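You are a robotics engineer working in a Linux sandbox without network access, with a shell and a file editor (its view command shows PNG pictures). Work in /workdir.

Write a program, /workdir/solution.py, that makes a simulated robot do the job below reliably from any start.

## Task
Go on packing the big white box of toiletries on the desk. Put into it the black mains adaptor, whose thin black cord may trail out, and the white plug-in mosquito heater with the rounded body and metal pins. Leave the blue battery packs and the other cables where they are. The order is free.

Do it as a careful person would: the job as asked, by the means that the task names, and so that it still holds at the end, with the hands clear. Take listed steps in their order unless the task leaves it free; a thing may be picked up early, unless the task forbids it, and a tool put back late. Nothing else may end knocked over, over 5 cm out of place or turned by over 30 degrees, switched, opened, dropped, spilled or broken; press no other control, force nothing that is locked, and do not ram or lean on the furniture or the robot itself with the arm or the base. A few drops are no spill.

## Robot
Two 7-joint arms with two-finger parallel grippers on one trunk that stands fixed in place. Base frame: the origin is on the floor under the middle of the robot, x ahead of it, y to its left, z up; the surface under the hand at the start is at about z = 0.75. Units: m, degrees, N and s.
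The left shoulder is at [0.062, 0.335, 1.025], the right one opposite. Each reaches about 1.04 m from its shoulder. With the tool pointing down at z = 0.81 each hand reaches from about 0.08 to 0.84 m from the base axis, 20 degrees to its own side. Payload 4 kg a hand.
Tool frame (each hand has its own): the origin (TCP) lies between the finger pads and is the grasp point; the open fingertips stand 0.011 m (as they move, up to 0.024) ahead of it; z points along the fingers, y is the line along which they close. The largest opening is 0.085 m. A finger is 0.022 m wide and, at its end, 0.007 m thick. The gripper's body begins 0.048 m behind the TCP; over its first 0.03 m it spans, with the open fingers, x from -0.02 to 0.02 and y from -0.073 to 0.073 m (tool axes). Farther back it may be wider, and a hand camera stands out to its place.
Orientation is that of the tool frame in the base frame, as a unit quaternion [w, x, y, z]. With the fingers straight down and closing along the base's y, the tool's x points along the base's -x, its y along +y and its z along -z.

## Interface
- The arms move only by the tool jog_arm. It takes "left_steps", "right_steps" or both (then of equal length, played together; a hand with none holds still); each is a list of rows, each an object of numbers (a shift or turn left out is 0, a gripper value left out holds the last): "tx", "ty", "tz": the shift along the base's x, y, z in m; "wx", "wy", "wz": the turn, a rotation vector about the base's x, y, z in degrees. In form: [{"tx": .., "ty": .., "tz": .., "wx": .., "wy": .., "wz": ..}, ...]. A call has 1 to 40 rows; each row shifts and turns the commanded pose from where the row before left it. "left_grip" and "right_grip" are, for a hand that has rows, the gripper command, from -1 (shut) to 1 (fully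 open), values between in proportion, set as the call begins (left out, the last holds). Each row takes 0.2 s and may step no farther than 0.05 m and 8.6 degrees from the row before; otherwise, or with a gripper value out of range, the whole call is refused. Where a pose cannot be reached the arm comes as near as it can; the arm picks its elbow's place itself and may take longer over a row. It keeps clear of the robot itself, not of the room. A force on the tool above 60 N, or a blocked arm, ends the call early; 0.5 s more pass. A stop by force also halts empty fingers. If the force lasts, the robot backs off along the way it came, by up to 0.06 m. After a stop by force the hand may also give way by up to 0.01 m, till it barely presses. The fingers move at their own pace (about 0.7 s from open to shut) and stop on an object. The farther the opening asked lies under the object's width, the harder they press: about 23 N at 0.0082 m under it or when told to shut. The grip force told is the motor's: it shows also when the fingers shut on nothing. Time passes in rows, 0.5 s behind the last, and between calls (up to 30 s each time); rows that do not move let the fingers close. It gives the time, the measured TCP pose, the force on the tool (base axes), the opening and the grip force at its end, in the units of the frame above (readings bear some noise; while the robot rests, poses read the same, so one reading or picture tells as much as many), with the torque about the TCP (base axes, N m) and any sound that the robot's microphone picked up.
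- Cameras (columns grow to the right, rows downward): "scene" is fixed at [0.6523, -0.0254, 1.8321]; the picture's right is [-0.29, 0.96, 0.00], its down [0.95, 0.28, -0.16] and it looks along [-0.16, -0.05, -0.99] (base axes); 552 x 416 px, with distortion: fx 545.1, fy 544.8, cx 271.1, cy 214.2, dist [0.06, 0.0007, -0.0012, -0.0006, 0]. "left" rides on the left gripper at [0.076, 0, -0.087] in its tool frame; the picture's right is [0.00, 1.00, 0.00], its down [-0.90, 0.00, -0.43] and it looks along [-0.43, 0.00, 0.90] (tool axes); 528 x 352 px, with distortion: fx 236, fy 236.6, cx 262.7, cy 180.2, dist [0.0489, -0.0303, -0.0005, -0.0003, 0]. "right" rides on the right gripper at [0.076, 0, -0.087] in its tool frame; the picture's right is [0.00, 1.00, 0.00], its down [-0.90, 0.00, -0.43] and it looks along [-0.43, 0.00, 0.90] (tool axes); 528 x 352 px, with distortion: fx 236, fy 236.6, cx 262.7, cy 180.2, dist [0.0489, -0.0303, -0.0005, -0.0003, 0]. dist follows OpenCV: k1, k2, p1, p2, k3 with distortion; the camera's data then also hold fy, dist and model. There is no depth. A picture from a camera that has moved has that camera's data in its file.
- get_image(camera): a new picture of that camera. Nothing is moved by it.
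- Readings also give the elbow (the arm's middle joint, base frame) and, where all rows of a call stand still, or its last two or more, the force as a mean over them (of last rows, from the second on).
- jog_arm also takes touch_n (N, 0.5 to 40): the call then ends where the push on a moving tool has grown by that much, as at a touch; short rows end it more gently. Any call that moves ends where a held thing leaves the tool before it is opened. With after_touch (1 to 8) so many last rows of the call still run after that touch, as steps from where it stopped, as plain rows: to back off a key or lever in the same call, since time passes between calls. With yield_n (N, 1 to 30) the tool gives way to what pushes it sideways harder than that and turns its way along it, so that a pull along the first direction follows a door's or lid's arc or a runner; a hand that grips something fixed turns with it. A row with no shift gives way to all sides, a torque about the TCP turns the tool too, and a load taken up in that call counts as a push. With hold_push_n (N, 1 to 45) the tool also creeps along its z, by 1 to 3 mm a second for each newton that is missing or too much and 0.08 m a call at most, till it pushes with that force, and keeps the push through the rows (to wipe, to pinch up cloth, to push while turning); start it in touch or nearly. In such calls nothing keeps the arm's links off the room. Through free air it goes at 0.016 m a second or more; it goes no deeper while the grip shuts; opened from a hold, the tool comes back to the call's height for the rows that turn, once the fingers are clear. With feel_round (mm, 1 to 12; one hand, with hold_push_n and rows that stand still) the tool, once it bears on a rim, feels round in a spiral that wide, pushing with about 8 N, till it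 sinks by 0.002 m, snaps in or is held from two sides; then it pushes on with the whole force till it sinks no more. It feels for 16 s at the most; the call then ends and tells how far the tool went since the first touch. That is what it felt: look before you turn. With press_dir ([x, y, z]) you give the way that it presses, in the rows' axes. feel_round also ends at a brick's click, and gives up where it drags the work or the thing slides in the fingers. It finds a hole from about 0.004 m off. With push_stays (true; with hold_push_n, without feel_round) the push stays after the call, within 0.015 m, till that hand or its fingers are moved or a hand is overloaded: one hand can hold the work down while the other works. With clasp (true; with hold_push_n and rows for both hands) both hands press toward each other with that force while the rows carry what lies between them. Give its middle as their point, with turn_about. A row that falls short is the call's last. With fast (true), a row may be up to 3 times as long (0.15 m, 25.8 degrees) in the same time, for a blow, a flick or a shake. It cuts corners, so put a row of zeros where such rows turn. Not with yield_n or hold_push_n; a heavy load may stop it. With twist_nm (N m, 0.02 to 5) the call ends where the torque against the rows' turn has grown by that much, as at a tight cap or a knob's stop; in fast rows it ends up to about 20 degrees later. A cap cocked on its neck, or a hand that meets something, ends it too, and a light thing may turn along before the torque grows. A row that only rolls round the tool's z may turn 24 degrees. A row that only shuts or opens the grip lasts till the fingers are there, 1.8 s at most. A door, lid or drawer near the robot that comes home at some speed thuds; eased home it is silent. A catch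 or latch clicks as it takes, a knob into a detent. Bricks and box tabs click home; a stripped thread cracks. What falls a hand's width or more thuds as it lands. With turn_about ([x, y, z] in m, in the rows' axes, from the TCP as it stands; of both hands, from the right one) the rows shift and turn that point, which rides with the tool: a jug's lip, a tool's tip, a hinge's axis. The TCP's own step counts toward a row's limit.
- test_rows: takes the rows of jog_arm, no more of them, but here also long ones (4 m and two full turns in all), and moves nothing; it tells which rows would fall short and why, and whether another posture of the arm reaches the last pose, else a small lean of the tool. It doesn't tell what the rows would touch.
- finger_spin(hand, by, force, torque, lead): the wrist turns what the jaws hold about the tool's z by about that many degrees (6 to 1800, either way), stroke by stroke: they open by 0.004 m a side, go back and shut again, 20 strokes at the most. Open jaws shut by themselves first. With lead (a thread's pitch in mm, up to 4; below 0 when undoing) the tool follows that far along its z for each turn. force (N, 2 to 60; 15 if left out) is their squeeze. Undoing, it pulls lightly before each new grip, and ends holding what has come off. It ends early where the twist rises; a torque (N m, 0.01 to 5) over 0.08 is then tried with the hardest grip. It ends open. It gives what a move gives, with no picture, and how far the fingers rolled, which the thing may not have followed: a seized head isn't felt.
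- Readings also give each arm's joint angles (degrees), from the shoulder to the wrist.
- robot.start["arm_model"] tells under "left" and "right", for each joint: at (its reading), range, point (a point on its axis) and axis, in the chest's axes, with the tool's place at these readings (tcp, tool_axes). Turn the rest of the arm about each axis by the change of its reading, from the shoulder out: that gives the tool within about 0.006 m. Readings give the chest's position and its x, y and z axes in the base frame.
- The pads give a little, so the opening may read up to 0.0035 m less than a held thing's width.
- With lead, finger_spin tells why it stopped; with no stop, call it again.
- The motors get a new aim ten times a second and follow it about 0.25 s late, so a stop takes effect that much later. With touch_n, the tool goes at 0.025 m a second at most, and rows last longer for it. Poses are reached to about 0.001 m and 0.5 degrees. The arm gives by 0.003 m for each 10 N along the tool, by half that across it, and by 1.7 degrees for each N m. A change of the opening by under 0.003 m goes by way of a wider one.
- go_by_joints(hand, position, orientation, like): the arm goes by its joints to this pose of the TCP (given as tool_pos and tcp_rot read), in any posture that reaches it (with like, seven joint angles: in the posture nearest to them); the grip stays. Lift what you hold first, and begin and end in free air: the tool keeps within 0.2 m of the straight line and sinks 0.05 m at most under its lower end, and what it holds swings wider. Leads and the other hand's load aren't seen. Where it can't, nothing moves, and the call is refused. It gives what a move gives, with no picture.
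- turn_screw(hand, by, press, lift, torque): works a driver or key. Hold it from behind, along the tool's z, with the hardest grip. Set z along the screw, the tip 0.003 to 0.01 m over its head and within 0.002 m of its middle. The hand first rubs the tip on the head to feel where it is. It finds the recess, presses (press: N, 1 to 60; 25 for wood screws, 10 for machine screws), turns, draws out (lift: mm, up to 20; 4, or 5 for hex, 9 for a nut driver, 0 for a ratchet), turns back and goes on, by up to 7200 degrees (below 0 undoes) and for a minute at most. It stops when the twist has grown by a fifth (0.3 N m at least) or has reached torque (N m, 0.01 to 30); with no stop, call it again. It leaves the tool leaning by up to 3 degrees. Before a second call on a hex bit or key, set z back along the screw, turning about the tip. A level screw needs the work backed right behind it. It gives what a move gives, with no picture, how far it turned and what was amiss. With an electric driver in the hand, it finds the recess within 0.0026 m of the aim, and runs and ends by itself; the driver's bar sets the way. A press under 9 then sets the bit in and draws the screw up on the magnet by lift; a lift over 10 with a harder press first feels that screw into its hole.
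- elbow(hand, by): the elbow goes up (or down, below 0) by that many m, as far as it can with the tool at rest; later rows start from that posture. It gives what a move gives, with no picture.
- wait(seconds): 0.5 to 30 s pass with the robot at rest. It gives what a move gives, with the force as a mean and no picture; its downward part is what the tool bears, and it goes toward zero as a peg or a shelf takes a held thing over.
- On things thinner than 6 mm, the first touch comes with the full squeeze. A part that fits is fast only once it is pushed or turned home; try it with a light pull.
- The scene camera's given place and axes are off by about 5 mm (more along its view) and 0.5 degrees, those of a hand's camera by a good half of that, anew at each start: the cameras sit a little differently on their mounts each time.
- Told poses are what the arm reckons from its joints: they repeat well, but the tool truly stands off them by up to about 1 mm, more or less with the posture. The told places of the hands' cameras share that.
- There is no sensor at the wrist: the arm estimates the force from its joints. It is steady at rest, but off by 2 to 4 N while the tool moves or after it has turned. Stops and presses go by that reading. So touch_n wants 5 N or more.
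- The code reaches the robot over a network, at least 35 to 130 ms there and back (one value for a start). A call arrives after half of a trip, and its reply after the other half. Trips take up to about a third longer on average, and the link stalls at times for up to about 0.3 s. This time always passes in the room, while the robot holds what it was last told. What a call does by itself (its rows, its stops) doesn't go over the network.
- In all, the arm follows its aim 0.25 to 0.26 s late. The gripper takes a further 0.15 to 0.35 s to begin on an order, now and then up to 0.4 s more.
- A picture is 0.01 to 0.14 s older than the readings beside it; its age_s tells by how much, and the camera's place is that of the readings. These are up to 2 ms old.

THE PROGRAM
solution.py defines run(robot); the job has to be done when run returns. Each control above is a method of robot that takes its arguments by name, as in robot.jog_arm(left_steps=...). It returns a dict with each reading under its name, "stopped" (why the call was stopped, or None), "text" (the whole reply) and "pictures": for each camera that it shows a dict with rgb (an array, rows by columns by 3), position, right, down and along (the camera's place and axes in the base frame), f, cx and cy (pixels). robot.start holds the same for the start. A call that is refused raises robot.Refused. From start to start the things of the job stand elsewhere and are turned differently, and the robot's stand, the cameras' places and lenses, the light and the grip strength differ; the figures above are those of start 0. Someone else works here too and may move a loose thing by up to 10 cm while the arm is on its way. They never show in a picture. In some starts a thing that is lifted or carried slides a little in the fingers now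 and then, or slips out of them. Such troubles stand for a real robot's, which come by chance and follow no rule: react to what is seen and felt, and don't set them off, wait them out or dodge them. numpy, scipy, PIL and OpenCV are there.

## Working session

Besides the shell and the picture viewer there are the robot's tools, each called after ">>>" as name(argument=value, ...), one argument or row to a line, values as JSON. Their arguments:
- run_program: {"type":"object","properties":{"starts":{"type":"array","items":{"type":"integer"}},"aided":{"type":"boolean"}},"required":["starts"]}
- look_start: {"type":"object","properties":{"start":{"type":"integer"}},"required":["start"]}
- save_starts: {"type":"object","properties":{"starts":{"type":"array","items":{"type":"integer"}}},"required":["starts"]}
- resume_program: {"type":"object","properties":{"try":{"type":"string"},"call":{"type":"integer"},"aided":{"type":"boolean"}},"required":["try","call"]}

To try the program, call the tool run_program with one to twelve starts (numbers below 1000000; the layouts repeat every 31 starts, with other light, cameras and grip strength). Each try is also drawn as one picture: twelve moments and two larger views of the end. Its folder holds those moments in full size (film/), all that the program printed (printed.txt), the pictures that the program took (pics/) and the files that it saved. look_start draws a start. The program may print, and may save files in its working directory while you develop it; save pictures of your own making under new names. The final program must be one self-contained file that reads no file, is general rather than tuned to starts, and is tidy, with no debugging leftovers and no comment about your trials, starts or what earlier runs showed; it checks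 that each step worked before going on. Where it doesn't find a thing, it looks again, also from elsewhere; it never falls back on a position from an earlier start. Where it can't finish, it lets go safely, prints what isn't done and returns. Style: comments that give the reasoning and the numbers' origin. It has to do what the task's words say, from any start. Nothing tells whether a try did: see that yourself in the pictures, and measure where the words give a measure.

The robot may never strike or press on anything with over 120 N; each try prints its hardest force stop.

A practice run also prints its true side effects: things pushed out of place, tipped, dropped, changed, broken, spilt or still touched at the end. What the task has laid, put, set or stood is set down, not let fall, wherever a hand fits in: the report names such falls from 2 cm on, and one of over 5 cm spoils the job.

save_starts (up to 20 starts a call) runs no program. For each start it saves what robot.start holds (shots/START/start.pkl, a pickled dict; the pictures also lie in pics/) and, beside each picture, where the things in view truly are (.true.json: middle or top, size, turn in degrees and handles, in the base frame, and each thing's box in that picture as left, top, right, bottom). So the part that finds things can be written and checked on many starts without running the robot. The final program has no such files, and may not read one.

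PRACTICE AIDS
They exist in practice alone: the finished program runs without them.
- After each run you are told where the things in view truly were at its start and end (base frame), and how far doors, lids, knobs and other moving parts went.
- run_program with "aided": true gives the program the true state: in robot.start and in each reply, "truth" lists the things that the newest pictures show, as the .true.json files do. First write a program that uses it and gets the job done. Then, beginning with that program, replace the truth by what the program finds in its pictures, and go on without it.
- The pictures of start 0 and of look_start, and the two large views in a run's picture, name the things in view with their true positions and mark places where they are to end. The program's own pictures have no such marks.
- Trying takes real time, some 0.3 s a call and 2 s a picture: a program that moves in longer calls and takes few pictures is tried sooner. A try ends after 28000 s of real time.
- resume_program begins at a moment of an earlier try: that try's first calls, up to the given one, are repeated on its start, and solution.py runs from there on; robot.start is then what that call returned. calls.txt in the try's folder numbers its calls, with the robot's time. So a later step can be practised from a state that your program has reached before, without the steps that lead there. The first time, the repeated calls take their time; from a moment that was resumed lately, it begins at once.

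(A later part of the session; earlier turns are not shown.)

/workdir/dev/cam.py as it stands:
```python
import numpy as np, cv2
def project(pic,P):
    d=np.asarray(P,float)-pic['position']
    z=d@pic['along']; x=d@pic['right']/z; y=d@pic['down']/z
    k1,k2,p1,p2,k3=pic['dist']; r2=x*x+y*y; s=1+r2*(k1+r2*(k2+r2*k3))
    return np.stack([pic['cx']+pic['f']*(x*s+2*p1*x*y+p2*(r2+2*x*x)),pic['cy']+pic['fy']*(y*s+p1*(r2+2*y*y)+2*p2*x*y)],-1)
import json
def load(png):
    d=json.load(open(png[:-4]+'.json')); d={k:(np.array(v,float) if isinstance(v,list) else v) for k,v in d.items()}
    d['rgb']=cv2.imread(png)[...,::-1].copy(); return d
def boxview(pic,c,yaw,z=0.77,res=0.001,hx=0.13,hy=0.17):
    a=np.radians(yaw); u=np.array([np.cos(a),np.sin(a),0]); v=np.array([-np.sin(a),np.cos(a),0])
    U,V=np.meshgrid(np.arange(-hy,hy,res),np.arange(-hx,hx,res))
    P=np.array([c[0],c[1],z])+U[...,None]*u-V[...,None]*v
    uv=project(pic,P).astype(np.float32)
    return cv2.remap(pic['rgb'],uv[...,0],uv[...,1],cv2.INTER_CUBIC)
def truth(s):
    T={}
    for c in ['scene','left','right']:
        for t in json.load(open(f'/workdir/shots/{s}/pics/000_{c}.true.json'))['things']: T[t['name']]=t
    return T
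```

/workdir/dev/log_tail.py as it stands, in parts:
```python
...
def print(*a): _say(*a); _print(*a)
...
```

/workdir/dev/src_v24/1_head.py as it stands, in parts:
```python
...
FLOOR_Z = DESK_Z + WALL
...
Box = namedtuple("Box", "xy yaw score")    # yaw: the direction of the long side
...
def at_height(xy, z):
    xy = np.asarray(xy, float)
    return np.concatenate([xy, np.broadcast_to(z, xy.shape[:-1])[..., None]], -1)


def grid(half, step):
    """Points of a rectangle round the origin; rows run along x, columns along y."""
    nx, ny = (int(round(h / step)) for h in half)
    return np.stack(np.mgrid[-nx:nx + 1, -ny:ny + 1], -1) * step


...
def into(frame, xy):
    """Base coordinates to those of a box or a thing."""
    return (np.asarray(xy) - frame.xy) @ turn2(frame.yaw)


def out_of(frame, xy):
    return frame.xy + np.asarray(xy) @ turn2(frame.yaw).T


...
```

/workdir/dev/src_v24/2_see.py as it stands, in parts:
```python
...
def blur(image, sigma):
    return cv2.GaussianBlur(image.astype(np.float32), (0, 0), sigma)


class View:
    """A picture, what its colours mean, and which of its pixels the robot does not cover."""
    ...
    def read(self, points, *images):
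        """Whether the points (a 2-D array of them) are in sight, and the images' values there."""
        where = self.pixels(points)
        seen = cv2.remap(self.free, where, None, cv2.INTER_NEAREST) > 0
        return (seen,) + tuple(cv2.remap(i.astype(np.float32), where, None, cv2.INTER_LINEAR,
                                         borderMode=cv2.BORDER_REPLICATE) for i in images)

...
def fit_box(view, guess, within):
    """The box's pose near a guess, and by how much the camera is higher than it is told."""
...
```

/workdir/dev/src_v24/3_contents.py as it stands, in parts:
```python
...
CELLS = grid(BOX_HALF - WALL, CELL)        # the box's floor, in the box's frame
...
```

```bash
cd /workdir; ls runs/030_start925186/pics | head -5; ls runs/030_start925186/pics | wc -l; cat > dev/picseq.py <<'E'
# top-down crops of the box from the pictures saved with a run: RUN x y yaw every
import sys,glob,json; sys.path.insert(0,'/workdir/dev')
import numpy as np,cv2
from cam import boxview
r=sys.argv[1]; xy=np.array([float(sys.argv[2]),float(sys.argv[3])]); yaw=float(sys.argv[4]); dt=float(sys.argv[5])
T={int(l.split()[0]):float(l.split()[1]) for l in open(r+'/calls.txt')}; T[0]=0
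ims=[];last=-99
for f in sorted(glob.glob(r+'/pics/*.json')):
    p=json.load(open(f)); p={k:(np.array(v) if isinstance(v,list) else v) for k,v in p.items()}
    p['rgb']=cv2.imread(f[:-4]+'png')[...,::-1].copy(); n=int(f.split('/')[-1][:3]); t=T[n]
    if 'scene' not in f and np.linalg.norm(p['position'][:2]-xy)>0.16: continue
    if t-last<dt: continue
    last=t
    im=boxview(p,xy,yaw,0.77,0.001,0.12,0.16)[...,::-1]
    im=np.clip(im*(170/np.percentile(im,80)),0,255).astype(np.uint8).copy()
    cv2.putText(im,'#%d %.0fs'%(n,t),(3,14),0,0.5,(0,0,255),2); ims.append(im)
while len(ims)%6: ims.append(ims[0]*0)
cv2.imwrite('dev/a.png',np.vstack([np.hstack(ims[i:i+6]) for i in range(0,len(ims),6)]))
E
python3 dev/picseq.py runs/030_start925186 0.737 0.014 92 6
```

```text
000_left.json
000_left.png
000_right.json
000_right.png
000_scene.json
140Traceback (most recent call last):
  File "/workdir/dev/picseq.py", line 10, in <module>
    p['rgb']=cv2.imread(f[:-4]+'png')[...,::-1].copy(); n=int(f.split('/')[-1][:3]); t=T[n]
                                                                                       ~^^^
KeyError: 150
```

View /workdir/dev/a.png

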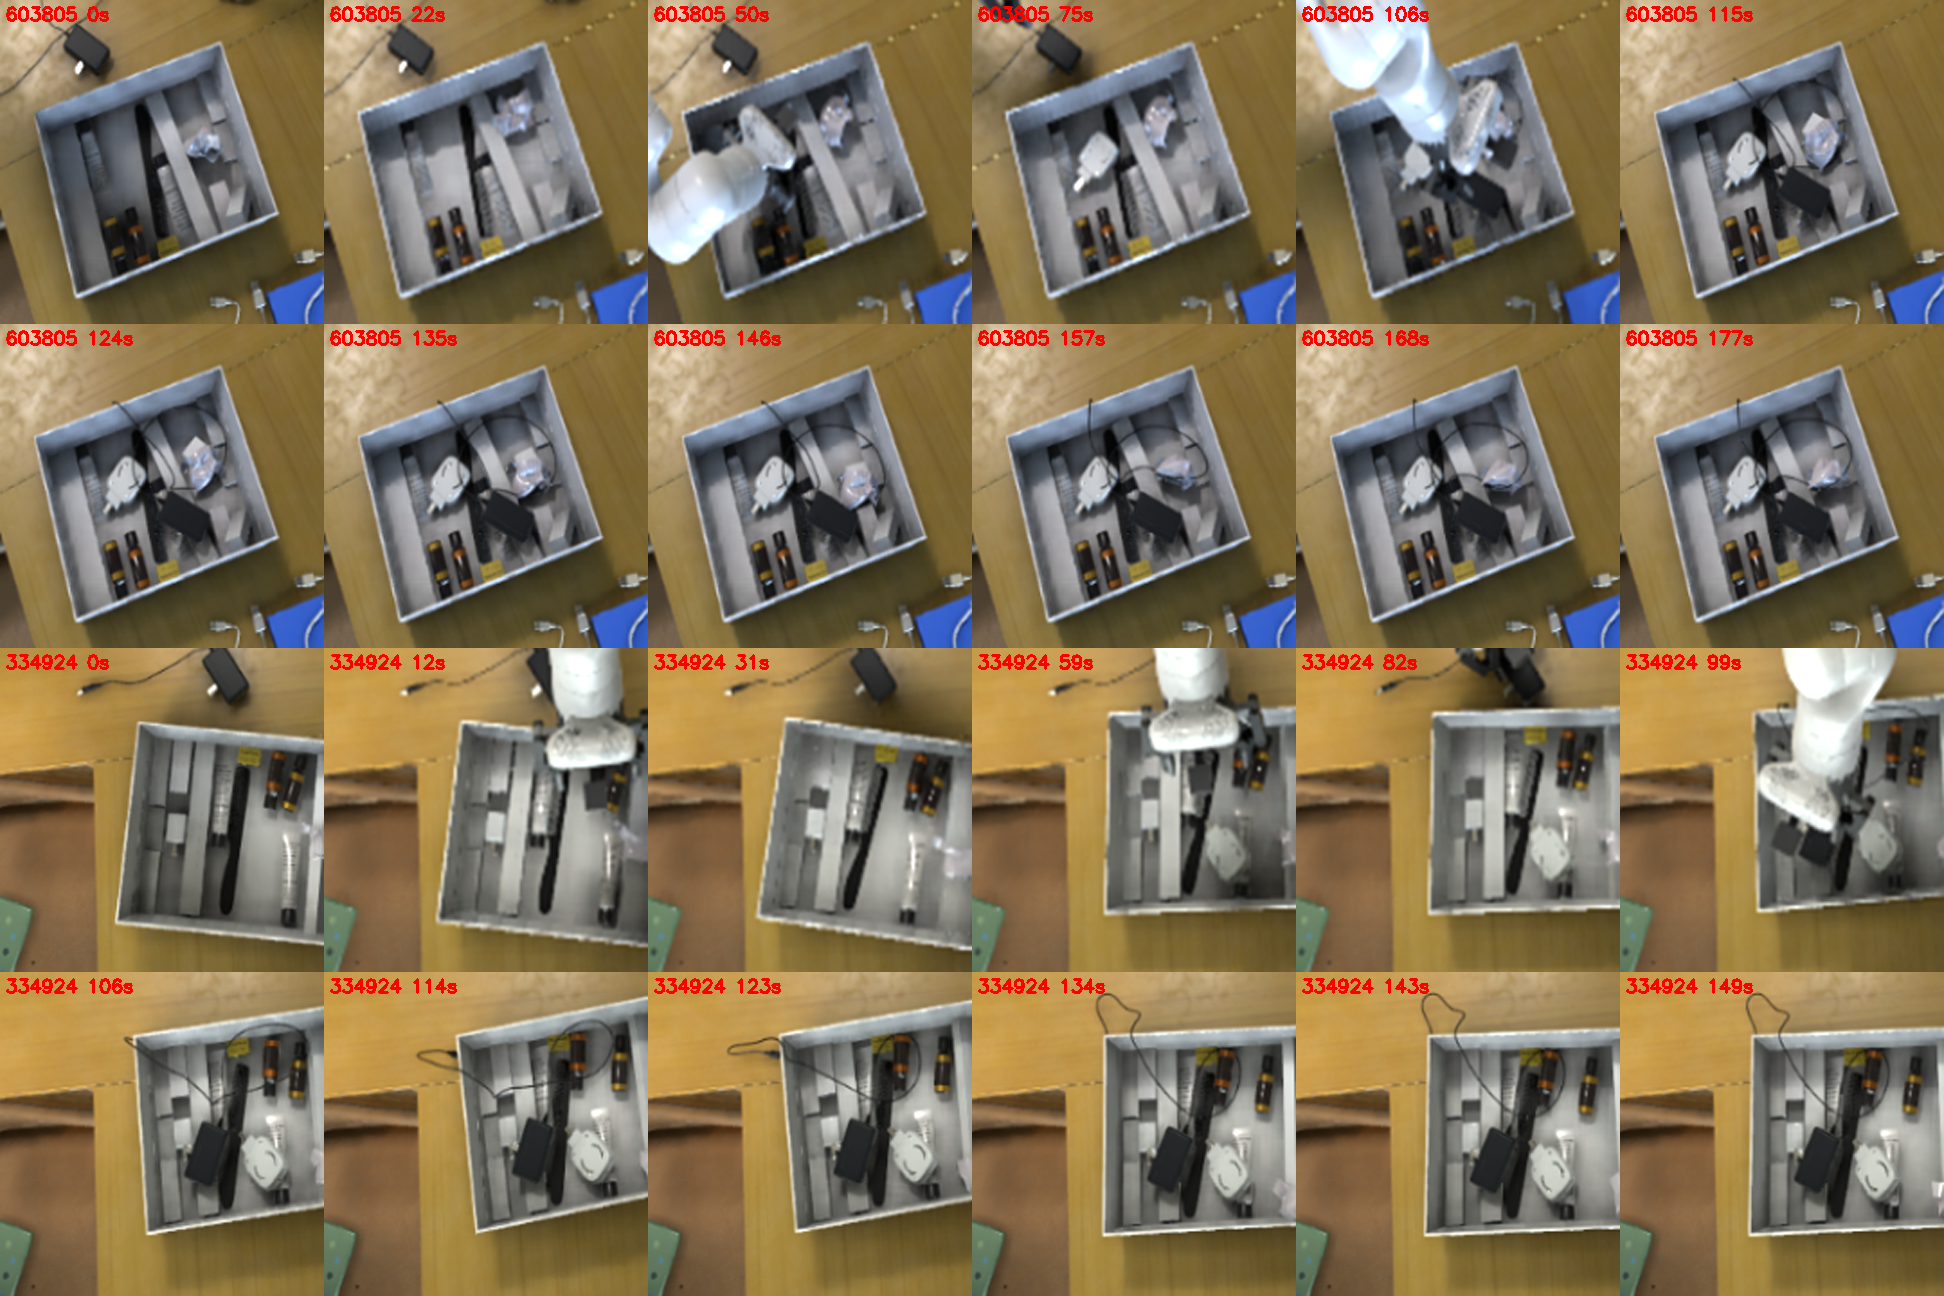

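```bash
cd /workdir && sed -i 's/t=T\[n\]/t=T.get(n-1,0)/' dev/picseq.py && python3 dev/picseq.py runs/030_start925186 0.737 0.014 92 6 && cp dev/a.png dev/b1.png && python3 dev/picseq.py runs/030_start634844 0.748 0.0 96 8 && cp dev/a.png dev/b2.png && python3 dev/picseq.py runs/030_start260753 0.797 0.05 92 8 && cp dev/a.png dev/b3.png
```

```text
(no output)
```

View /workdir/dev/b1.png

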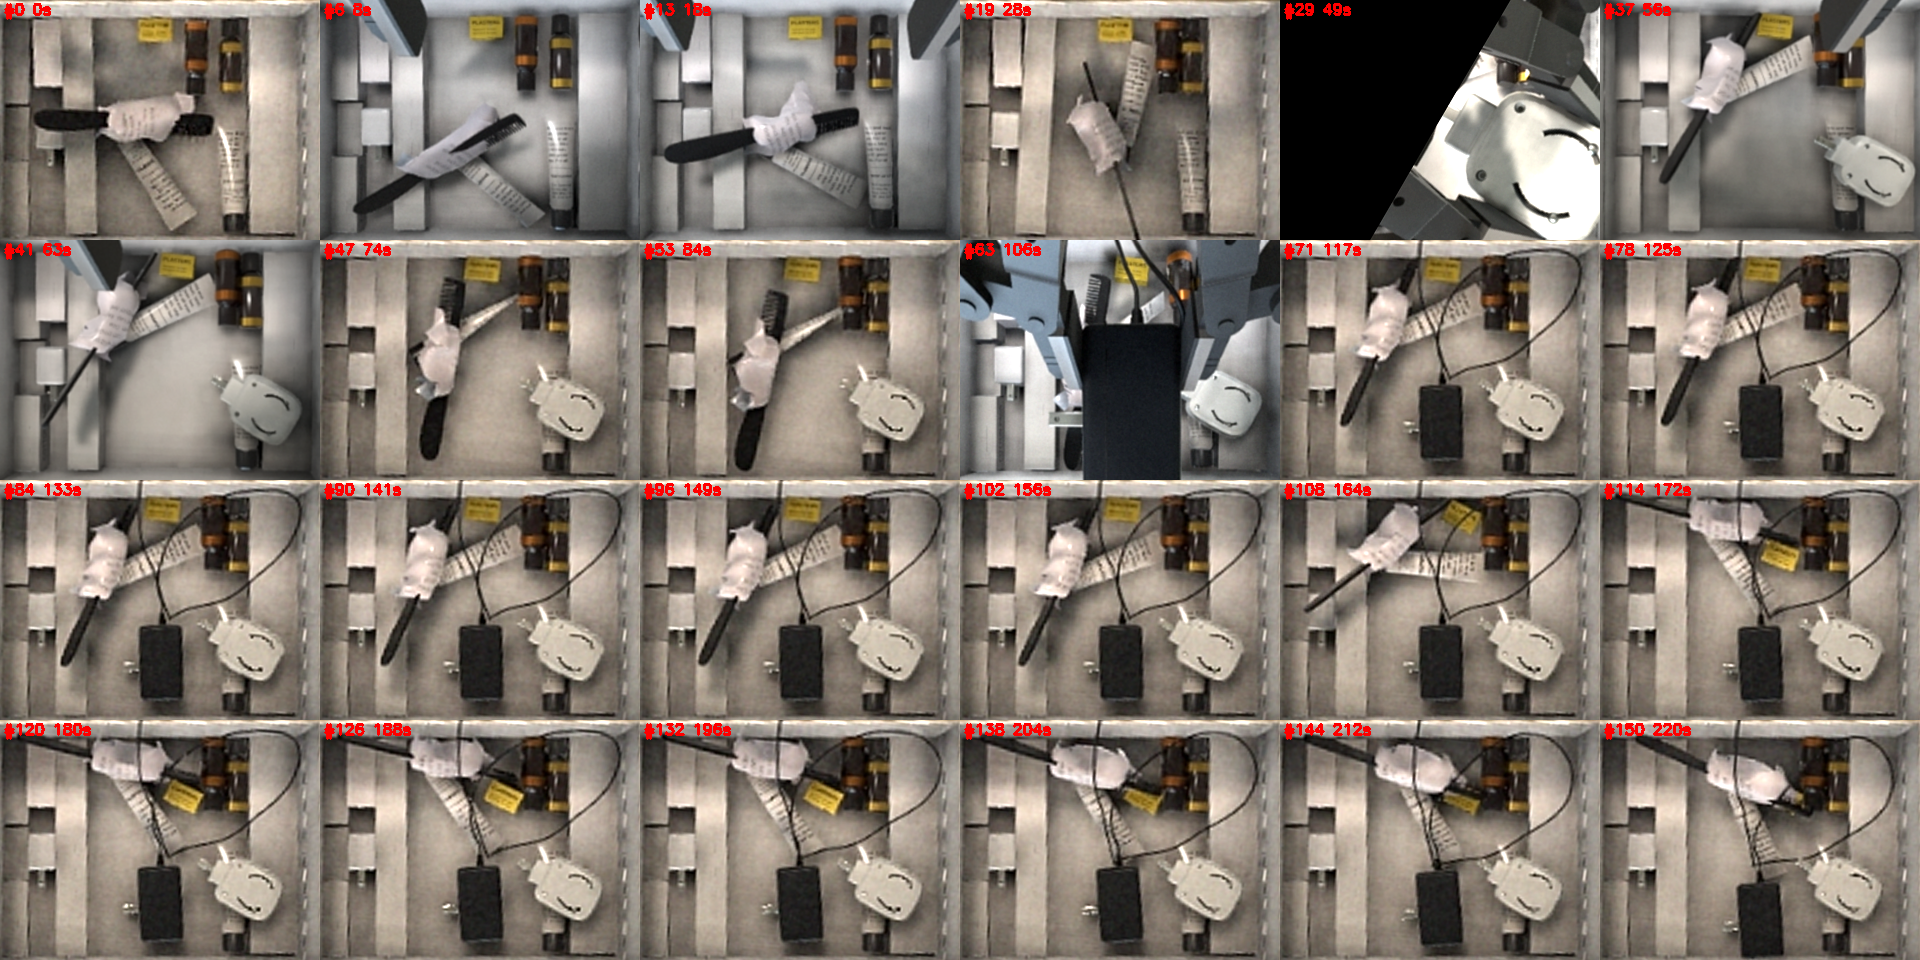

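View /workdir/dev/b2.png

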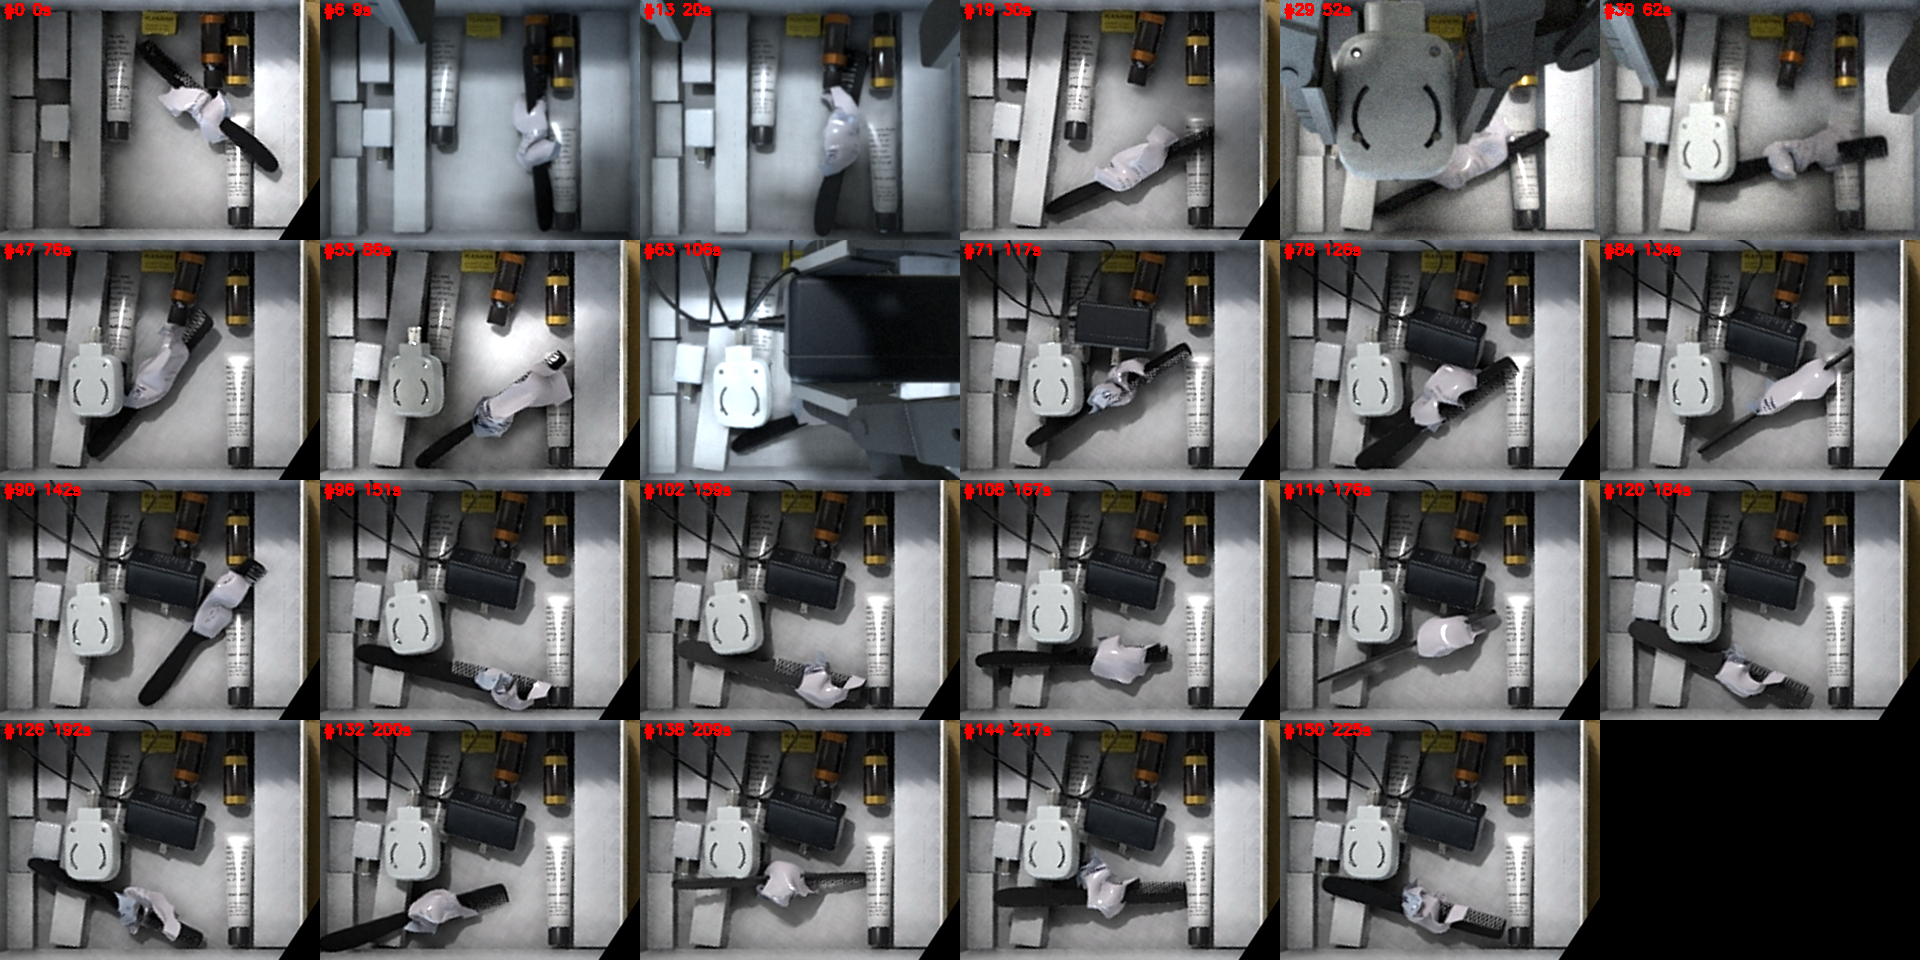

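```bash
cd /workdir && cat dev/cam.py | head -40; cat > dev/seqs.py <<'E'
# collect the final scene sequences: box poses, change masks, light crops
import sys,glob,json,pickle,os; sys.path.insert(0,'/workdir/dev')
exec(''.join(open(f).read() for f in sorted(glob.glob('/workdir/src/[1-4]_*.py'))))
st=pickle.load(open('shots/0/start.pkl','rb'))
L=pickle.load(open('runs/027_start5014/log.pkl','rb')); parked=L[-1]['state']
ends={'030_start925186':((.804,.019),(.772,.081),(.737,.014,92)),'030_start260753':((.813,.119),(.78,-.061),(.796,.063,95)),
'030_start634844':((.731,.002),(.749,-.058),(.748,0,96)),'030_start289445':((.794,-.186),(.773,-.174),(.789,-.123,-79)),
'029_start603805':((.773,-.033),(.691,-.098),(.724,-.06,-97)),'029_start334924':((.713,-.192),(.737,-.109),(.693,-.117,87))}
out={}
def crop(v,box):
    return v.read(at_height(out_of(box,grid((0.16,0.125),0.001)),FLOOR_Z+0.03),v.light)[1]
def pack(views,boxes,places):
    ch=[]
    for a,b,box in zip(views,views[1:],boxes[1:]):
        seen,c=b.read(at_height(out_of(box,CELLS),FLOOR_Z+0.02),blur(b.light-a.light,1.3)); ch.append(seen&(np.abs(c-np.median(c))>0.12))
    return dict(change=ch,crops=[crop(v,b) for v,b in zip(views,boxes)],places=places,boxes=[(b.xy,b.yaw) for b in boxes])
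for r,(a,h,b) in ends.items():
    calls=[l.split() for l in open(f'runs/{r}/calls.txt')]; first=max(int(c[0]) for c in calls if c[3] in('jog_arm','go_by_joints'))
    views=[]
    for f in sorted(glob.glob(f'runs/{r}/pics/*scene.json')):
        if int(f.split('/')[-1][:3])<=first+2: continue
        p=json.load(open(f)); p['rgb']=cv2.imread(f[:-4]+'png')[...,::-1].copy(); views.append(View('scene',p,parked))
    box=Box(np.array(b[:2]),b[2],1); places=[into(box,a),into(box,h)]; boxes=[]
    for v in views[::-1]:
        box=fit_box(v,box,0.018)[0]; boxes.insert(0,box)
    out[r]=dict(pack(views,boxes,places),known='end')
for d in sorted(glob.glob('runs/0[12]*')):
    if not os.path.exists(d+'/log.pkl'): continue
    try: L=pickle.load(open(d+'/log.pkl','rb')); E=pickle.load(open(d+'/events.pkl','rb'))
    except Exception: continue
    idx=[i for i,l in enumerate(L) if l['tag'].startswith('comes_to_rest') and l['cam']=='scene']
    idx=[i for k,i in enumerate(idx) if i-idx[0]==k]
    P=[e[2] for e in E if e[0]=='put_in']
    if len(idx)<5 or len(P)<2: continue
    b=[e[2] for e in E if e[0]=='box' and e[1]<=idx[0]+1][-1]; box=Box(b['xy'],b['yaw'],1)
    views=[View('scene',L[i]['pic'],L[i]['state']) for i in idx]; boxes=[]
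    for v in views:
        box=fit_box(v,box,0.018)[0]; boxes.append(box)
    out[d[5:]]=dict(pack(views,boxes,[P[-1]['xy'],P[-2]['xy']]),known='start',yaws=[P[-1]['yaw'],P[-2]['yaw']])
pickle.dump(out,open('dev/seqs.pkl','wb')); print({k:len(v['crops']) for k,v in out.items()})
E
python3 dev/seqs.py
```

```text
import numpy as np, cv2
def project(pic,P):
    d=np.asarray(P,float)-pic['position']
    z=d@pic['along']; x=d@pic['right']/z; y=d@pic['down']/z
    k1,k2,p1,p2,k3=pic['dist']; r2=x*x+y*y; s=1+r2*(k1+r2*(k2+r2*k3))
    return np.stack([pic['cx']+pic['f']*(x*s+2*p1*x*y+p2*(r2+2*x*x)),pic['cy']+pic['fy']*(y*s+p1*(r2+2*y*y)+2*p2*x*y)],-1)
import json
def load(png):
    d=json.load(open(png[:-4]+'.json')); d={k:(np.array(v,float) if isinstance(v,list) else v) for k,v in d.items()}
    d['rgb']=cv2.imread(png)[...,::-1].copy(); return d
def boxview(pic,c,yaw,z=0.77,res=0.001,hx=0.13,hy=0.17):
    a=np.radians(yaw); u=np.array([np.cos(a),np.sin(a),0]); v=np.array([-np.sin(a),np.cos(a),0])
    U,V=np.meshgrid(np.arange(-hy,hy,res),np.arange(-hx,hx,res))
    P=np.array([c[0],c[1],z])+U[...,None]*u-V[...,None]*v
    uv=project(pic,P).astype(np.float32)
    return cv2.remap(pic['rgb'],uv[...,0],uv[...,1],cv2.INTER_CUBIC)
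def truth(s):
    T={}
    for c in ['scene','left','right']:
        for t in json.load(open(f'/workdir/shots/{s}/pics/000_{c}.true.json'))['things']: T[t['name']]=t
    return T
{'030_start925186': 47, '030_start260753': 47, '030_start634844': 47, '030_start289445': 18, '029_start603805': 26, '029_start334924': 18, '018_start415': 5, '018_start416': 10, '018_start425': 7, '018_start426': 61, '018_start429': 12, '018_start432': 23, '022_start1007': 6, '022_start428': 61, '023_start1015': 8, '027_start4991': 63, '027_start5014': 61, '027_start5016': 61, '027_start5019': 61}
```

```bash
cd /workdir && md5sum solution.py && wc -l solution.py src/* && ls runs | tail -5 && ls dev
```

```text
64d0a80a29752a41d0a18743df768003  solution.py
  1164 solution.py
   147 src/1_head.py
   225 src/2_see.py
   102 src/3_contents.py
   184 src/4_plan.py
   155 src/5_move.py
   351 src/6_job.py
  2328 total
030_start598552
030_start634844
030_start696019
030_start701049
030_start925186
a.png
after.py
b.png
b1.png
b2.png
b3.png
boxseq.py
cam.py
ends.py
ev.py
f2.txt
finals.py
fk.py
fuzz.py
inbox.py
inj_box.py
inject.py
joints.py
lapse.py
lib0.py
log_tail.py
looks.pkl
looks.py
picseq.py
probe.py
probe428.py
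s1.png
s2.png
s3.png
seqs.pkl
seqs.py
sheet.py
showlog.py
src_v21
src_v22
src_v23
src_v24
stats.py
stereo0.py
t1.py
t1001.py
t2.py
t421.py
tcont.py
tfit.py
thand.py
tplan.py
tprior.py
triple.py
tsee.py
tsheen.py
v2_dev.py
watch.py
watch2.py
```

```bash
cd /workdir && cat src/1_head.py src/2_*.py
```

```text
"""Pack the mosquito heater and the mains adaptor into the big white box.

For each of the two: map what already lies in the box, look closely at the thing, choose a
grip and a resting place that suit each other, carry it over, lower it until it touches,
let go, and look that it lies there. Lengths are in m, angles in degrees, base frame.
"""
from collections import namedtuple
from contextlib import suppress
from itertools import product

import cv2
import numpy as np
from scipy.spatial.transform import Rotation

# ---------------------------------------------------------------- the room and the robot

DESK_Z = 0.75                              # from the task
BOX_HALF = np.array([0.1515, 0.114])       # the box measures 0.303 x 0.228 x 0.125 outside
WALL = 0.003                               # thickness of its card, walls and floor
RIM_Z = DESK_Z + 0.125
FLOOR_Z = DESK_Z + WALL
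CARRY_Z = RIM_Z + 0.065                    # the TCP; a held thing then passes 0.035 over the rim
WORK_CENTRE, WORK_HALF = (0.62, 0.0), (0.40, 0.55)   # as much of the desk as the arms can serve

SIDE = {"left": 1, "right": -1}
SHOULDER = np.array([0.062, 0.335, 1.025])  # the left one
FULL_OPENING = 0.085
CAMERA = np.array([0.076, 0.0, -0.087])    # the hand's camera in the tool frame
CAMERA_TILT = 25.0                         # so at this pitch of the hand it looks straight down
WRIST = 0.31                               # from the TCP back to the wrist's middle (arm model)
REACH = (0.30, 0.72)                       # shoulder to wrist; folded it is 0.25, stretched 0.735

# A way in which a thing can lie. Its frame: origin under the middle of the body, x along it
# toward the tail (the heater's neck, the adaptor's cord). Parts are (x from, x to, half width).
#   body    what the cameras match, the part to be gripped first
#   extras  thin parts that need room as well
#   grip_x  where along x the pads go
#   doubt   taken off the match, so that a rare way of lying has to be seen more clearly
Lie = namedtuple("Lie", "body extras height grip_x doubt")
Kind = namedtuple("Kind", "name dark lies")

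HEATER = Kind("mosquito heater", False, (
    Lie([(-0.030, 0.030, 0.025), (0.030, 0.042, 0.012)], [(0.042, 0.058, 0.004)], 0.028, 0.0, 0.0),
    Lie([(-0.030, 0.030, 0.015), (0.030, 0.042, 0.012)], [(0.042, 0.058, 0.008)], 0.051, 0.0, 0.1),
))
# The adaptor's pins stand out of a long side, 0.005 from the middle toward the head. A finger
# is 0.022 wide and leans, so the pads go 0.021 toward the cord: at least 0.006 clear of the
# pins, and still on the body.
ADAPTOR = Kind("mains adaptor", True, (
    Lie([(-0.0365, 0.0365, 0.021)], [(-0.009, -0.001, 0.038), (0.0365, 0.050, 0.003)], 0.030, 0.021, 0.0),
    Lie([(-0.0375, 0.0375, 0.016)], [(0.0365, 0.050, 0.003)], 0.060, 0.0, 0.05),
    Lie([(-0.025, 0.025, 0.018)], [], 0.075, 0.0, 0.15),
))

Thing = namedtuple("Thing", "kind lie xy yaw score")
Box = namedtuple("Box", "xy yaw score")    # yaw: the direction of the long side


def turn2(yaw):
    c, s = np.cos(np.radians(yaw)), np.sin(np.radians(yaw))
    return np.array([[c, -s], [s, c]])


def at_height(xy, z):
    xy = np.asarray(xy, float)
    return np.concatenate([xy, np.broadcast_to(z, xy.shape[:-1])[..., None]], -1)


def grid(half, step):
    """Points of a rectangle round the origin; rows run along x, columns along y."""
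    nx, ny = (int(round(h / step)) for h in half)
    return np.stack(np.mgrid[-nx:nx + 1, -ny:ny + 1], -1) * step


def disc(radius, step):
    return (np.linalg.norm(grid((radius, radius), step), axis=-1) <= radius).astype(np.uint8)


def into(frame, xy):
    """Base coordinates to those of a box or a thing."""
    return (np.asarray(xy) - frame.xy) @ turn2(frame.yaw)


def out_of(frame, xy):
    return frame.xy + np.asarray(xy) @ turn2(frame.yaw).T


def box_distance(box, xy):
    """Distance from the outside of the box's walls, below zero within."""
    over = np.abs(into(box, xy)) - BOX_HALF
    return np.linalg.norm(np.maximum(over, 0), axis=-1) + np.minimum(over.max(-1), 0)


def wrap(angle, period=360.0):
    return (angle + period / 2) % period - period / 2


def tool_axes(yaw, pitch):
    """The tool's axes as columns. At (0, 0) it points down, the camera toward the robot.
    The pitch turns it about the closing line and lifts the camera's side."""
    return Rotation.from_euler("ZY", [yaw, pitch], degrees=True).as_matrix() @ np.diag([-1.0, 1.0, -1.0])


def tip_ahead(opening):
    """The fingertips swing forward as they close, from 0.011 to 0.024 ahead of the TCP."""
    return 0.024 - 0.013 * (opening / FULL_OPENING) ** 2.5


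def hand_blocks(opening):
    """The hand as blocks ((x range), (y range), (z range)) in the tool frame, from its
    outline in side views."""
    pad, tip = opening / 2, tip_ahead(opening)
    knuckle, link = pad + 0.034, 0.062 + 0.15 * opening
    blocks = [((-0.020, 0.020), (-0.042, 0.042), (-0.100, -0.052)),      # palm
              ((-0.038, 0.038), (-0.038, 0.038), (-0.220, -0.098)),      # wrist
              ((-0.055, -0.032), (-0.017, 0.017), (-0.123, -0.082))]     # block on its back
    for s in (-1, 1):
        blocks += [((-0.011, 0.011), (s * pad, s * (pad + 0.007)), (tip - 0.040, tip)),
                   ((-0.011, 0.011), (s * pad, s * (pad + 0.014)), (tip - 0.040, tip - 0.007)),
                   ((-0.020, 0.020), (s * max(pad - 0.012, 0), s * knuckle), (tip - 0.066, tip - 0.040)),
                   ((-0.020, 0.020), (s * 0.010, s * max(knuckle, link)), (tip - 0.106, tip - 0.066))]
    return blocks


CAMERA_BLOCKS = [((0.038, 0.070), (-0.008, 0.008), (-0.128, -0.100)),    # bracket
                 ((0.064, 0.086), (-0.016, 0.016), (-0.117, -0.083)),    # camera
                 ((0.086, 0.099), (-0.016, 0.016), (-0.117, -0.095)),
                 ((0.035, 0.077), (-0.047, 0.047), (-0.172, -0.136))]    # the arm's own sensor head


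def block_points(blocks, step):
    """Points on the blocks' faces."""
    found = []
    for block in blocks:
        axes = [np.linspace(a, b, int(abs(b - a) / step) + 2) for a, b in block]
        points = np.stack(np.meshgrid(*axes, indexing="ij"), -1)
        face = np.ones(points.shape[:3], bool)
        face[1:-1, 1:-1, 1:-1] = False
        found.append(points[face])
    return np.concatenate(found)


def tool_pose(readings, hand):
    w, x, y, z = readings[hand + "_tcp_rot"]
    return np.array(readings[hand + "_tool_pos"], float), Rotation.from_quat([x, y, z, w]).as_matrix()


# ---------------------------------------------------------------- seeing

def ramp(value, zero, one):
    return np.clip((value - zero) / (one - zero), 0, 1)


def blur(image, sigma):
    return cv2.GaussianBlur(image.astype(np.float32), (0, 0), sigma)


class View:
    """A picture, what its colours mean, and which of its pixels the robot does not cover."""

    def __init__(self, camera, picture, readings):
        self.picture = picture
        self.eye = np.array(picture["position"], float)
        self.axes = np.array([picture["right"], picture["down"], picture["along"]], float).T
        self.free = np.ones(picture["rgb"].shape[:2], np.uint8)
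        for hand in SIDE:
            self.cover_arm(readings, hand, own=hand == camera)

        # Ratios of the channels do not depend on shadows; the 10 keeps the grain of dark
        # pixels down. The wood has a yellowness of 0.5 to 0.85 and, in the lamp's sheen,
        # still 0.2; white and black things have the camera's colour cast, within 0.1 of zero.
        red, green, blue = np.moveaxis(np.log(blur(picture["rgb"], 0.7) + 10), -1, 0)
        self.light = np.log(picture["rgb"].astype(np.float32).mean(-1) + 10)
        self.lilac = (red + blue) / 2 - green
        self.yellow = (red + green) / 2 - blue
        self.wood = ramp(self.yellow, 0.12, 0.30)
        wooden = (self.free > 0) & (self.yellow > 0.35)
        self.wood_light = np.median(self.light[wooden] if wooden.any() else self.light)

    def pixels(self, points, distort=True):
        """Where points appear; far outside the picture for those beside or behind the camera."""
        p = self.picture
        local = (points - self.eye) @ self.axes
        depth = np.maximum(local[..., 2], 0.004)
        x, y = local[..., 0] / depth, local[..., 1] / depth
        if distort:
            k1, k2, p1, p2, k3 = p.get("dist", np.zeros(5))
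            r2 = np.minimum(x * x + y * y, 2.0)    # the lens model holds only within the picture
            gain = 1 + r2 * (k1 + r2 * (k2 + r2 * k3))
            x, y = (x * gain + 2 * p1 * x * y + p2 * (r2 + 2 * x * x),
                    y * gain + 2 * p2 * x * y + p1 * (r2 + 2 * y * y))
        pixels = np.stack([p["cx"] + p["f"] * x, p["cy"] + p.get("fy", p["f"]) * y], -1)
        return np.clip(pixels, -20000, 20000).astype(np.float32)

    def cover(self, points):
        """Take the outline of a convex body out of the picture."""
        if ((points - self.eye) @ self.axes[:, 2]).min() > 0:
            outline = cv2.convexHull(np.round(self.pixels(points, distort=False)).astype(np.int32))
            cv2.fillConvexPoly(self.free, outline, 0)
            cv2.polylines(self.free, [outline], True, 0, 9)

    def cover_arm(self, readings, hand, own):
        position, axes = tool_pose(readings, hand)
        blocks = hand_blocks(readings[hand + "_width"]) + ([] if own else CAMERA_BLOCKS)
        for block in blocks:
            self.cover(position + np.array(list(product(*block))) @ axes.T)
        if not own:
            joints = [position - 0.2 * axes[:, 2], position - WRIST * axes[:, 2],
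                      np.array(readings[hand + "_elbow"], float)]
            ball = 0.062 * np.vstack([np.eye(3), -np.eye(3), 0.58 * np.array(list(product((-1, 1), repeat=3)))])
            for a, b in zip(joints, joints[1:]):
                self.cover(np.vstack([a + ball, b + ball]))

    def read(self, points, *images):
        """Whether the points (a 2-D array of them) are in sight, and the images' values there."""
        where = self.pixels(points)
        seen = cv2.remap(self.free, where, None, cv2.INTER_NEAREST) > 0
        return (seen,) + tuple(cv2.remap(i.astype(np.float32), where, None, cv2.INTER_LINEAR,
                                         borderMode=cv2.BORDER_REPLICATE) for i in images)

    def passing(self, points, z):
        """Where the lines of sight through the points pass that height."""
        share = (z - points[..., 2:]) / (self.eye[2] - points[..., 2:])
        return (points + share * (self.eye - points))[..., :2]


def correlate(image, weights):
    return cv2.filter2D(image.astype(np.float32), -1, (weights / weights.sum()).astype(np.float32),
                        borderType=cv2.BORDER_REPLICATE)


def rim_evidence(view, poses):
    """For rows of (x, y, yaw, scale): how well the picture shows a rim there, 0 to 1. The rim
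    is a thin line, lighter than the wall within, and mostly has wood outside of it."""
    half, along = BOX_HALF - WALL / 2, np.linspace(-0.95, 0.95, 20)
    points, normals = [], []
    for normal in np.array([(1, 0), (-1, 0), (0, 1), (0, -1)]):
        points.append((normal + along[:, None] * normal[::-1]) * half)
        normals.append(np.tile(normal, (len(along), 1)))
    points, normals = np.concatenate(points), np.concatenate(normals)
    turns = np.moveaxis(turn2(poses[:, 2]), -1, 0).transpose(0, 2, 1)
    light, samples = blur(view.light, 0.6), []
    for offset in (-0.005, 0.0, 0.005):
        xy = poses[:, None, :2] + (points + offset * normals) @ turns * poses[:, 3, None, None]
        samples.append(view.read(at_height(xy, RIM_Z), light, view.wood))
    (seen_in, inner, wood_in), (_, on, wood_on), (seen_out, outer, wood_out) = samples
    line = ramp(on - np.maximum(inner, outer), -0.03, 0.25) * (1 - 0.5 * wood_on)
    evidence = 0.6 * line * (1 - wood_in) + 0.4 * np.maximum(wood_out - wood_in, 0)
    seen = seen_in & seen_out
    # With under a third of the rim in sight, the missing part counts against the pose.
    return (evidence * seen).sum(1) / np.maximum(seen.sum(1), len(points) / 3)


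def fit_box(view, guess, within):
    """The box's pose near a guess, and by how much the camera is higher than it is told."""
    best = np.array([*guess.xy, guess.yaw, 1.0])
    for reach, step, yaws, scales in ((within, 0.003, np.arange(-4.5, 5, 1.5), [0]),
                                      (0.004, 0.001, np.arange(-1.2, 1.3, 0.4), [-0.015, 0, 0.015]),
                                      (0.001, 0.0005, [-0.2, 0, 0.2], np.arange(-0.012, 0.013, 0.003))):
        shifts = np.array([(x, y, a, s) for x, y in grid((reach, reach), step).reshape(-1, 2)
                           for a in yaws for s in scales])
        poses = best + shifts
        scores = rim_evidence(view, poses)
        # Where the picture leaves a direction open, the pose stays with the guess.
        index = np.argmax(scores - 1.0 * np.linalg.norm(poses[:, :2] - guess.xy, axis=1))
        best = poses[index]
    return Box(best[:2], best[2], scores[index]), (view.eye[2] - RIM_Z) * (1 / best[3] - 1)


def search_box(view):
    """The best pose of the box anywhere on the desk."""
    step, fine = 0.006, 0.002
    xy = grid(np.add(WORK_HALF, 0.05), fine) + WORK_CENTRE
    seen, light, wood = view.read(at_height(xy, RIM_Z), blur(view.light, 0.6), view.wood)
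    line = ramp(cv2.morphologyEx(light, cv2.MORPH_TOPHAT, np.ones((5, 5))), 0.03, 0.2) * seen
    line = cv2.dilate(line.astype(np.float32), np.ones((5, 5)))[1::3, 1::3]
    wood, xy = blur(np.where(seen, wood, 0.5), 1)[1::3, 1::3], xy[1::3, 1::3]
    guesses = []
    for yaw in np.arange(0, 180, 4.0):
        distance = box_distance(Box(np.zeros(2), yaw, 0), grid((0.21, 0.21), step))
        score = (correlate(line, np.abs(distance) < 0.004) - correlate(wood, distance < 0)
                 + correlate(wood, (distance > 0.003) & (distance < 0.02)))
        index = np.unravel_index(np.argmax(score), score.shape)
        guesses.append(Box(xy[index], yaw, score[index]))
    return fit_box(view, max(guesses, key=lambda b: b.score), 0.021)[0]


def part_distance(parts, xy, corner=0.004):
    """Distance from the union of rounded rectangles (x from, x to, half width)."""
    distances = []
    for x0, x1, half in parts:
        over = np.abs(xy - [(x0 + x1) / 2, 0]) - [(x1 - x0) / 2 - corner, half - corner]
        distances.append(np.linalg.norm(np.maximum(over, 0), axis=-1) + np.minimum(over.max(-1), 0) - corner)
    return np.min(distances, axis=0)


def likeness(view, kind, box, points, step):
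    """For a level grid of points over the desk: whether each is in sight, how much it looks
    like the thing, and how much like anything but the desk."""
    seen, light, wood, yellow, lilac = view.read(points, view.light, view.wood, view.yellow, blur(view.lilac, 2))
    low, high = view.passing(points, DESK_Z), view.passing(points, RIM_Z)
    for share in np.linspace(0, 1, 9):    # what is in or behind the box does not count
        seen &= box_distance(box, low + share * (high - low)) > 0.003
    # The sheen pales the wood, so a thing's want of yellow is judged against the wood round it.
    window = np.ones((int(0.065 / step) | 1,) * 2)
    around = cv2.morphologyEx(blur(np.where(seen, yellow, 0.6), 0.002 / step), cv2.MORPH_CLOSE, window)
    neutral = ramp(yellow / np.maximum(around, 0.2), 0.65, 0.35)
    # The adaptor has about a third of the wood's brightness, the heater even in shadow as much
    # as the wood. Neither is blue (the battery packs), and the heater is not lilac (the pouch).
    dark = ramp(light - view.wood_light, -0.10, -0.40)
    like = neutral * ramp(yellow, -0.55, -0.35) * (dark if kind.dark else (1 - dark) * ramp(lilac, 0.08, 0.05))
    return seen, like, np.max([like, 0.5 * neutral, dark * (1 - wood)], axis=0)


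def desk_map(views, kind, box, xy, step, height):
    """A patch of the desk at that height, as the mean of the views: what lies lower, on the floor
    or a chair, is seen in different places and fades. The unseen counts a little for both."""
    points = at_height(xy, DESK_Z + height)
    seen, like, clutter = map(np.array, zip(*(likeness(view, kind, box, points, step) for view in views)))
    return [((seen * m).sum(0) + 0.003) / (seen.sum(0) + 0.01) for m in (like, clutter)]


def match_thing(views, kind, box, centre, half, step, lies, yaws, shun=()):
    """Slide the thing's outline over the desk: it has to be filled, with desk all round it."""
    edge = int(round(0.07 / step))
    xy = grid(np.add(half, edge * step), step) + centre
    bottom = desk_map(views, kind, box, xy, step, 0.007)
    radius = np.linalg.norm(grid((edge * step,) * 2, step), axis=-1)
    penalty = 0.5 * correlate(bottom[1], (radius > 0.055) & (radius < 0.07))
    penalty += 0.5 * np.maximum(np.linalg.norm(xy - centre, axis=-1) - 0.25, 0)    # the likelier places first
    for place in shun:
        penalty += np.linalg.norm(xy - place, axis=-1) < 0.04
    around, best = grid((0.056, 0.056), step), None
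    for lie in lies:
        # In perspective the sides widen the outline. The footprint is what shows at the bottom
        # and at the top alike, both taken within the rounded edges.
        like, clutter = np.minimum(bottom, desk_map(views, kind, box, xy, step, lie.height - 0.002))
        for yaw in yaws:
            distance = part_distance(lie.body, around @ turn2(yaw), 0.004 if kind.dark else 0.011)
            score = (correlate(like, ramp(distance, 0, -step) * np.where(distance > -0.007, 1, 0.5))
                     - correlate(clutter, ramp(distance, 0, step) * ramp(distance, 0.009, 0.007)))
            score = (score - penalty - lie.doubt)[edge:-edge, edge:-edge]
            index = np.unravel_index(np.argmax(score), score.shape)
            if best is None or score[index] > best.score:
                best = Thing(kind, lie, xy[edge:-edge, edge:-edge][index], yaw, float(score[index]))
    return best


def guess_thing(views, kind, box, shun):
    """The likeliest place of the thing on the whole desk, away from the places to shun."""
    return match_thing(views, kind, box, WORK_CENTRE, WORK_HALF, 0.004, kind.lies, range(0, 360, 30), shun)


def fit_thing(view, guess, box):
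    """The thing's exact pose, given that it lies within 0.014 and 12 degrees of a guess."""
    yaws = guess.yaw + np.arange(-12, 13, 2.0)
    return match_thing([view], guess.kind, box, guess.xy, (0.014, 0.014), 0.001, [guess.lie], yaws)


def find_thing(view, kind, box, near):
    """The thing in a picture from close above, within 0.12 of a point."""
    rough = match_thing([view], kind, box, near, (0.12, 0.12), 0.003, kind.lies, range(0, 360, 15))
    ends = [fit_thing(view, rough._replace(yaw=wrap(rough.yaw + flip)), box) for flip in (0, 180)]
    if not kind.dark:
        return max(ends, key=lambda thing: thing.score)
    # The adaptor's outline is alike at both ends; its tail is where the cord's dark sleeve comes out.
    xy = grid((0.07, 0.07), 0.001) + rough.xy
    like, _ = desk_map([view], kind, box, xy, 0.001, 0.02)
    sleeve = [(rough.lie.body[0][1] + 0.004, rough.lie.body[0][1] + 0.012, 0.006)]
    return max(ends, key=lambda thing: like[part_distance(sleeve, into(thing, xy)) < 0].mean())
```

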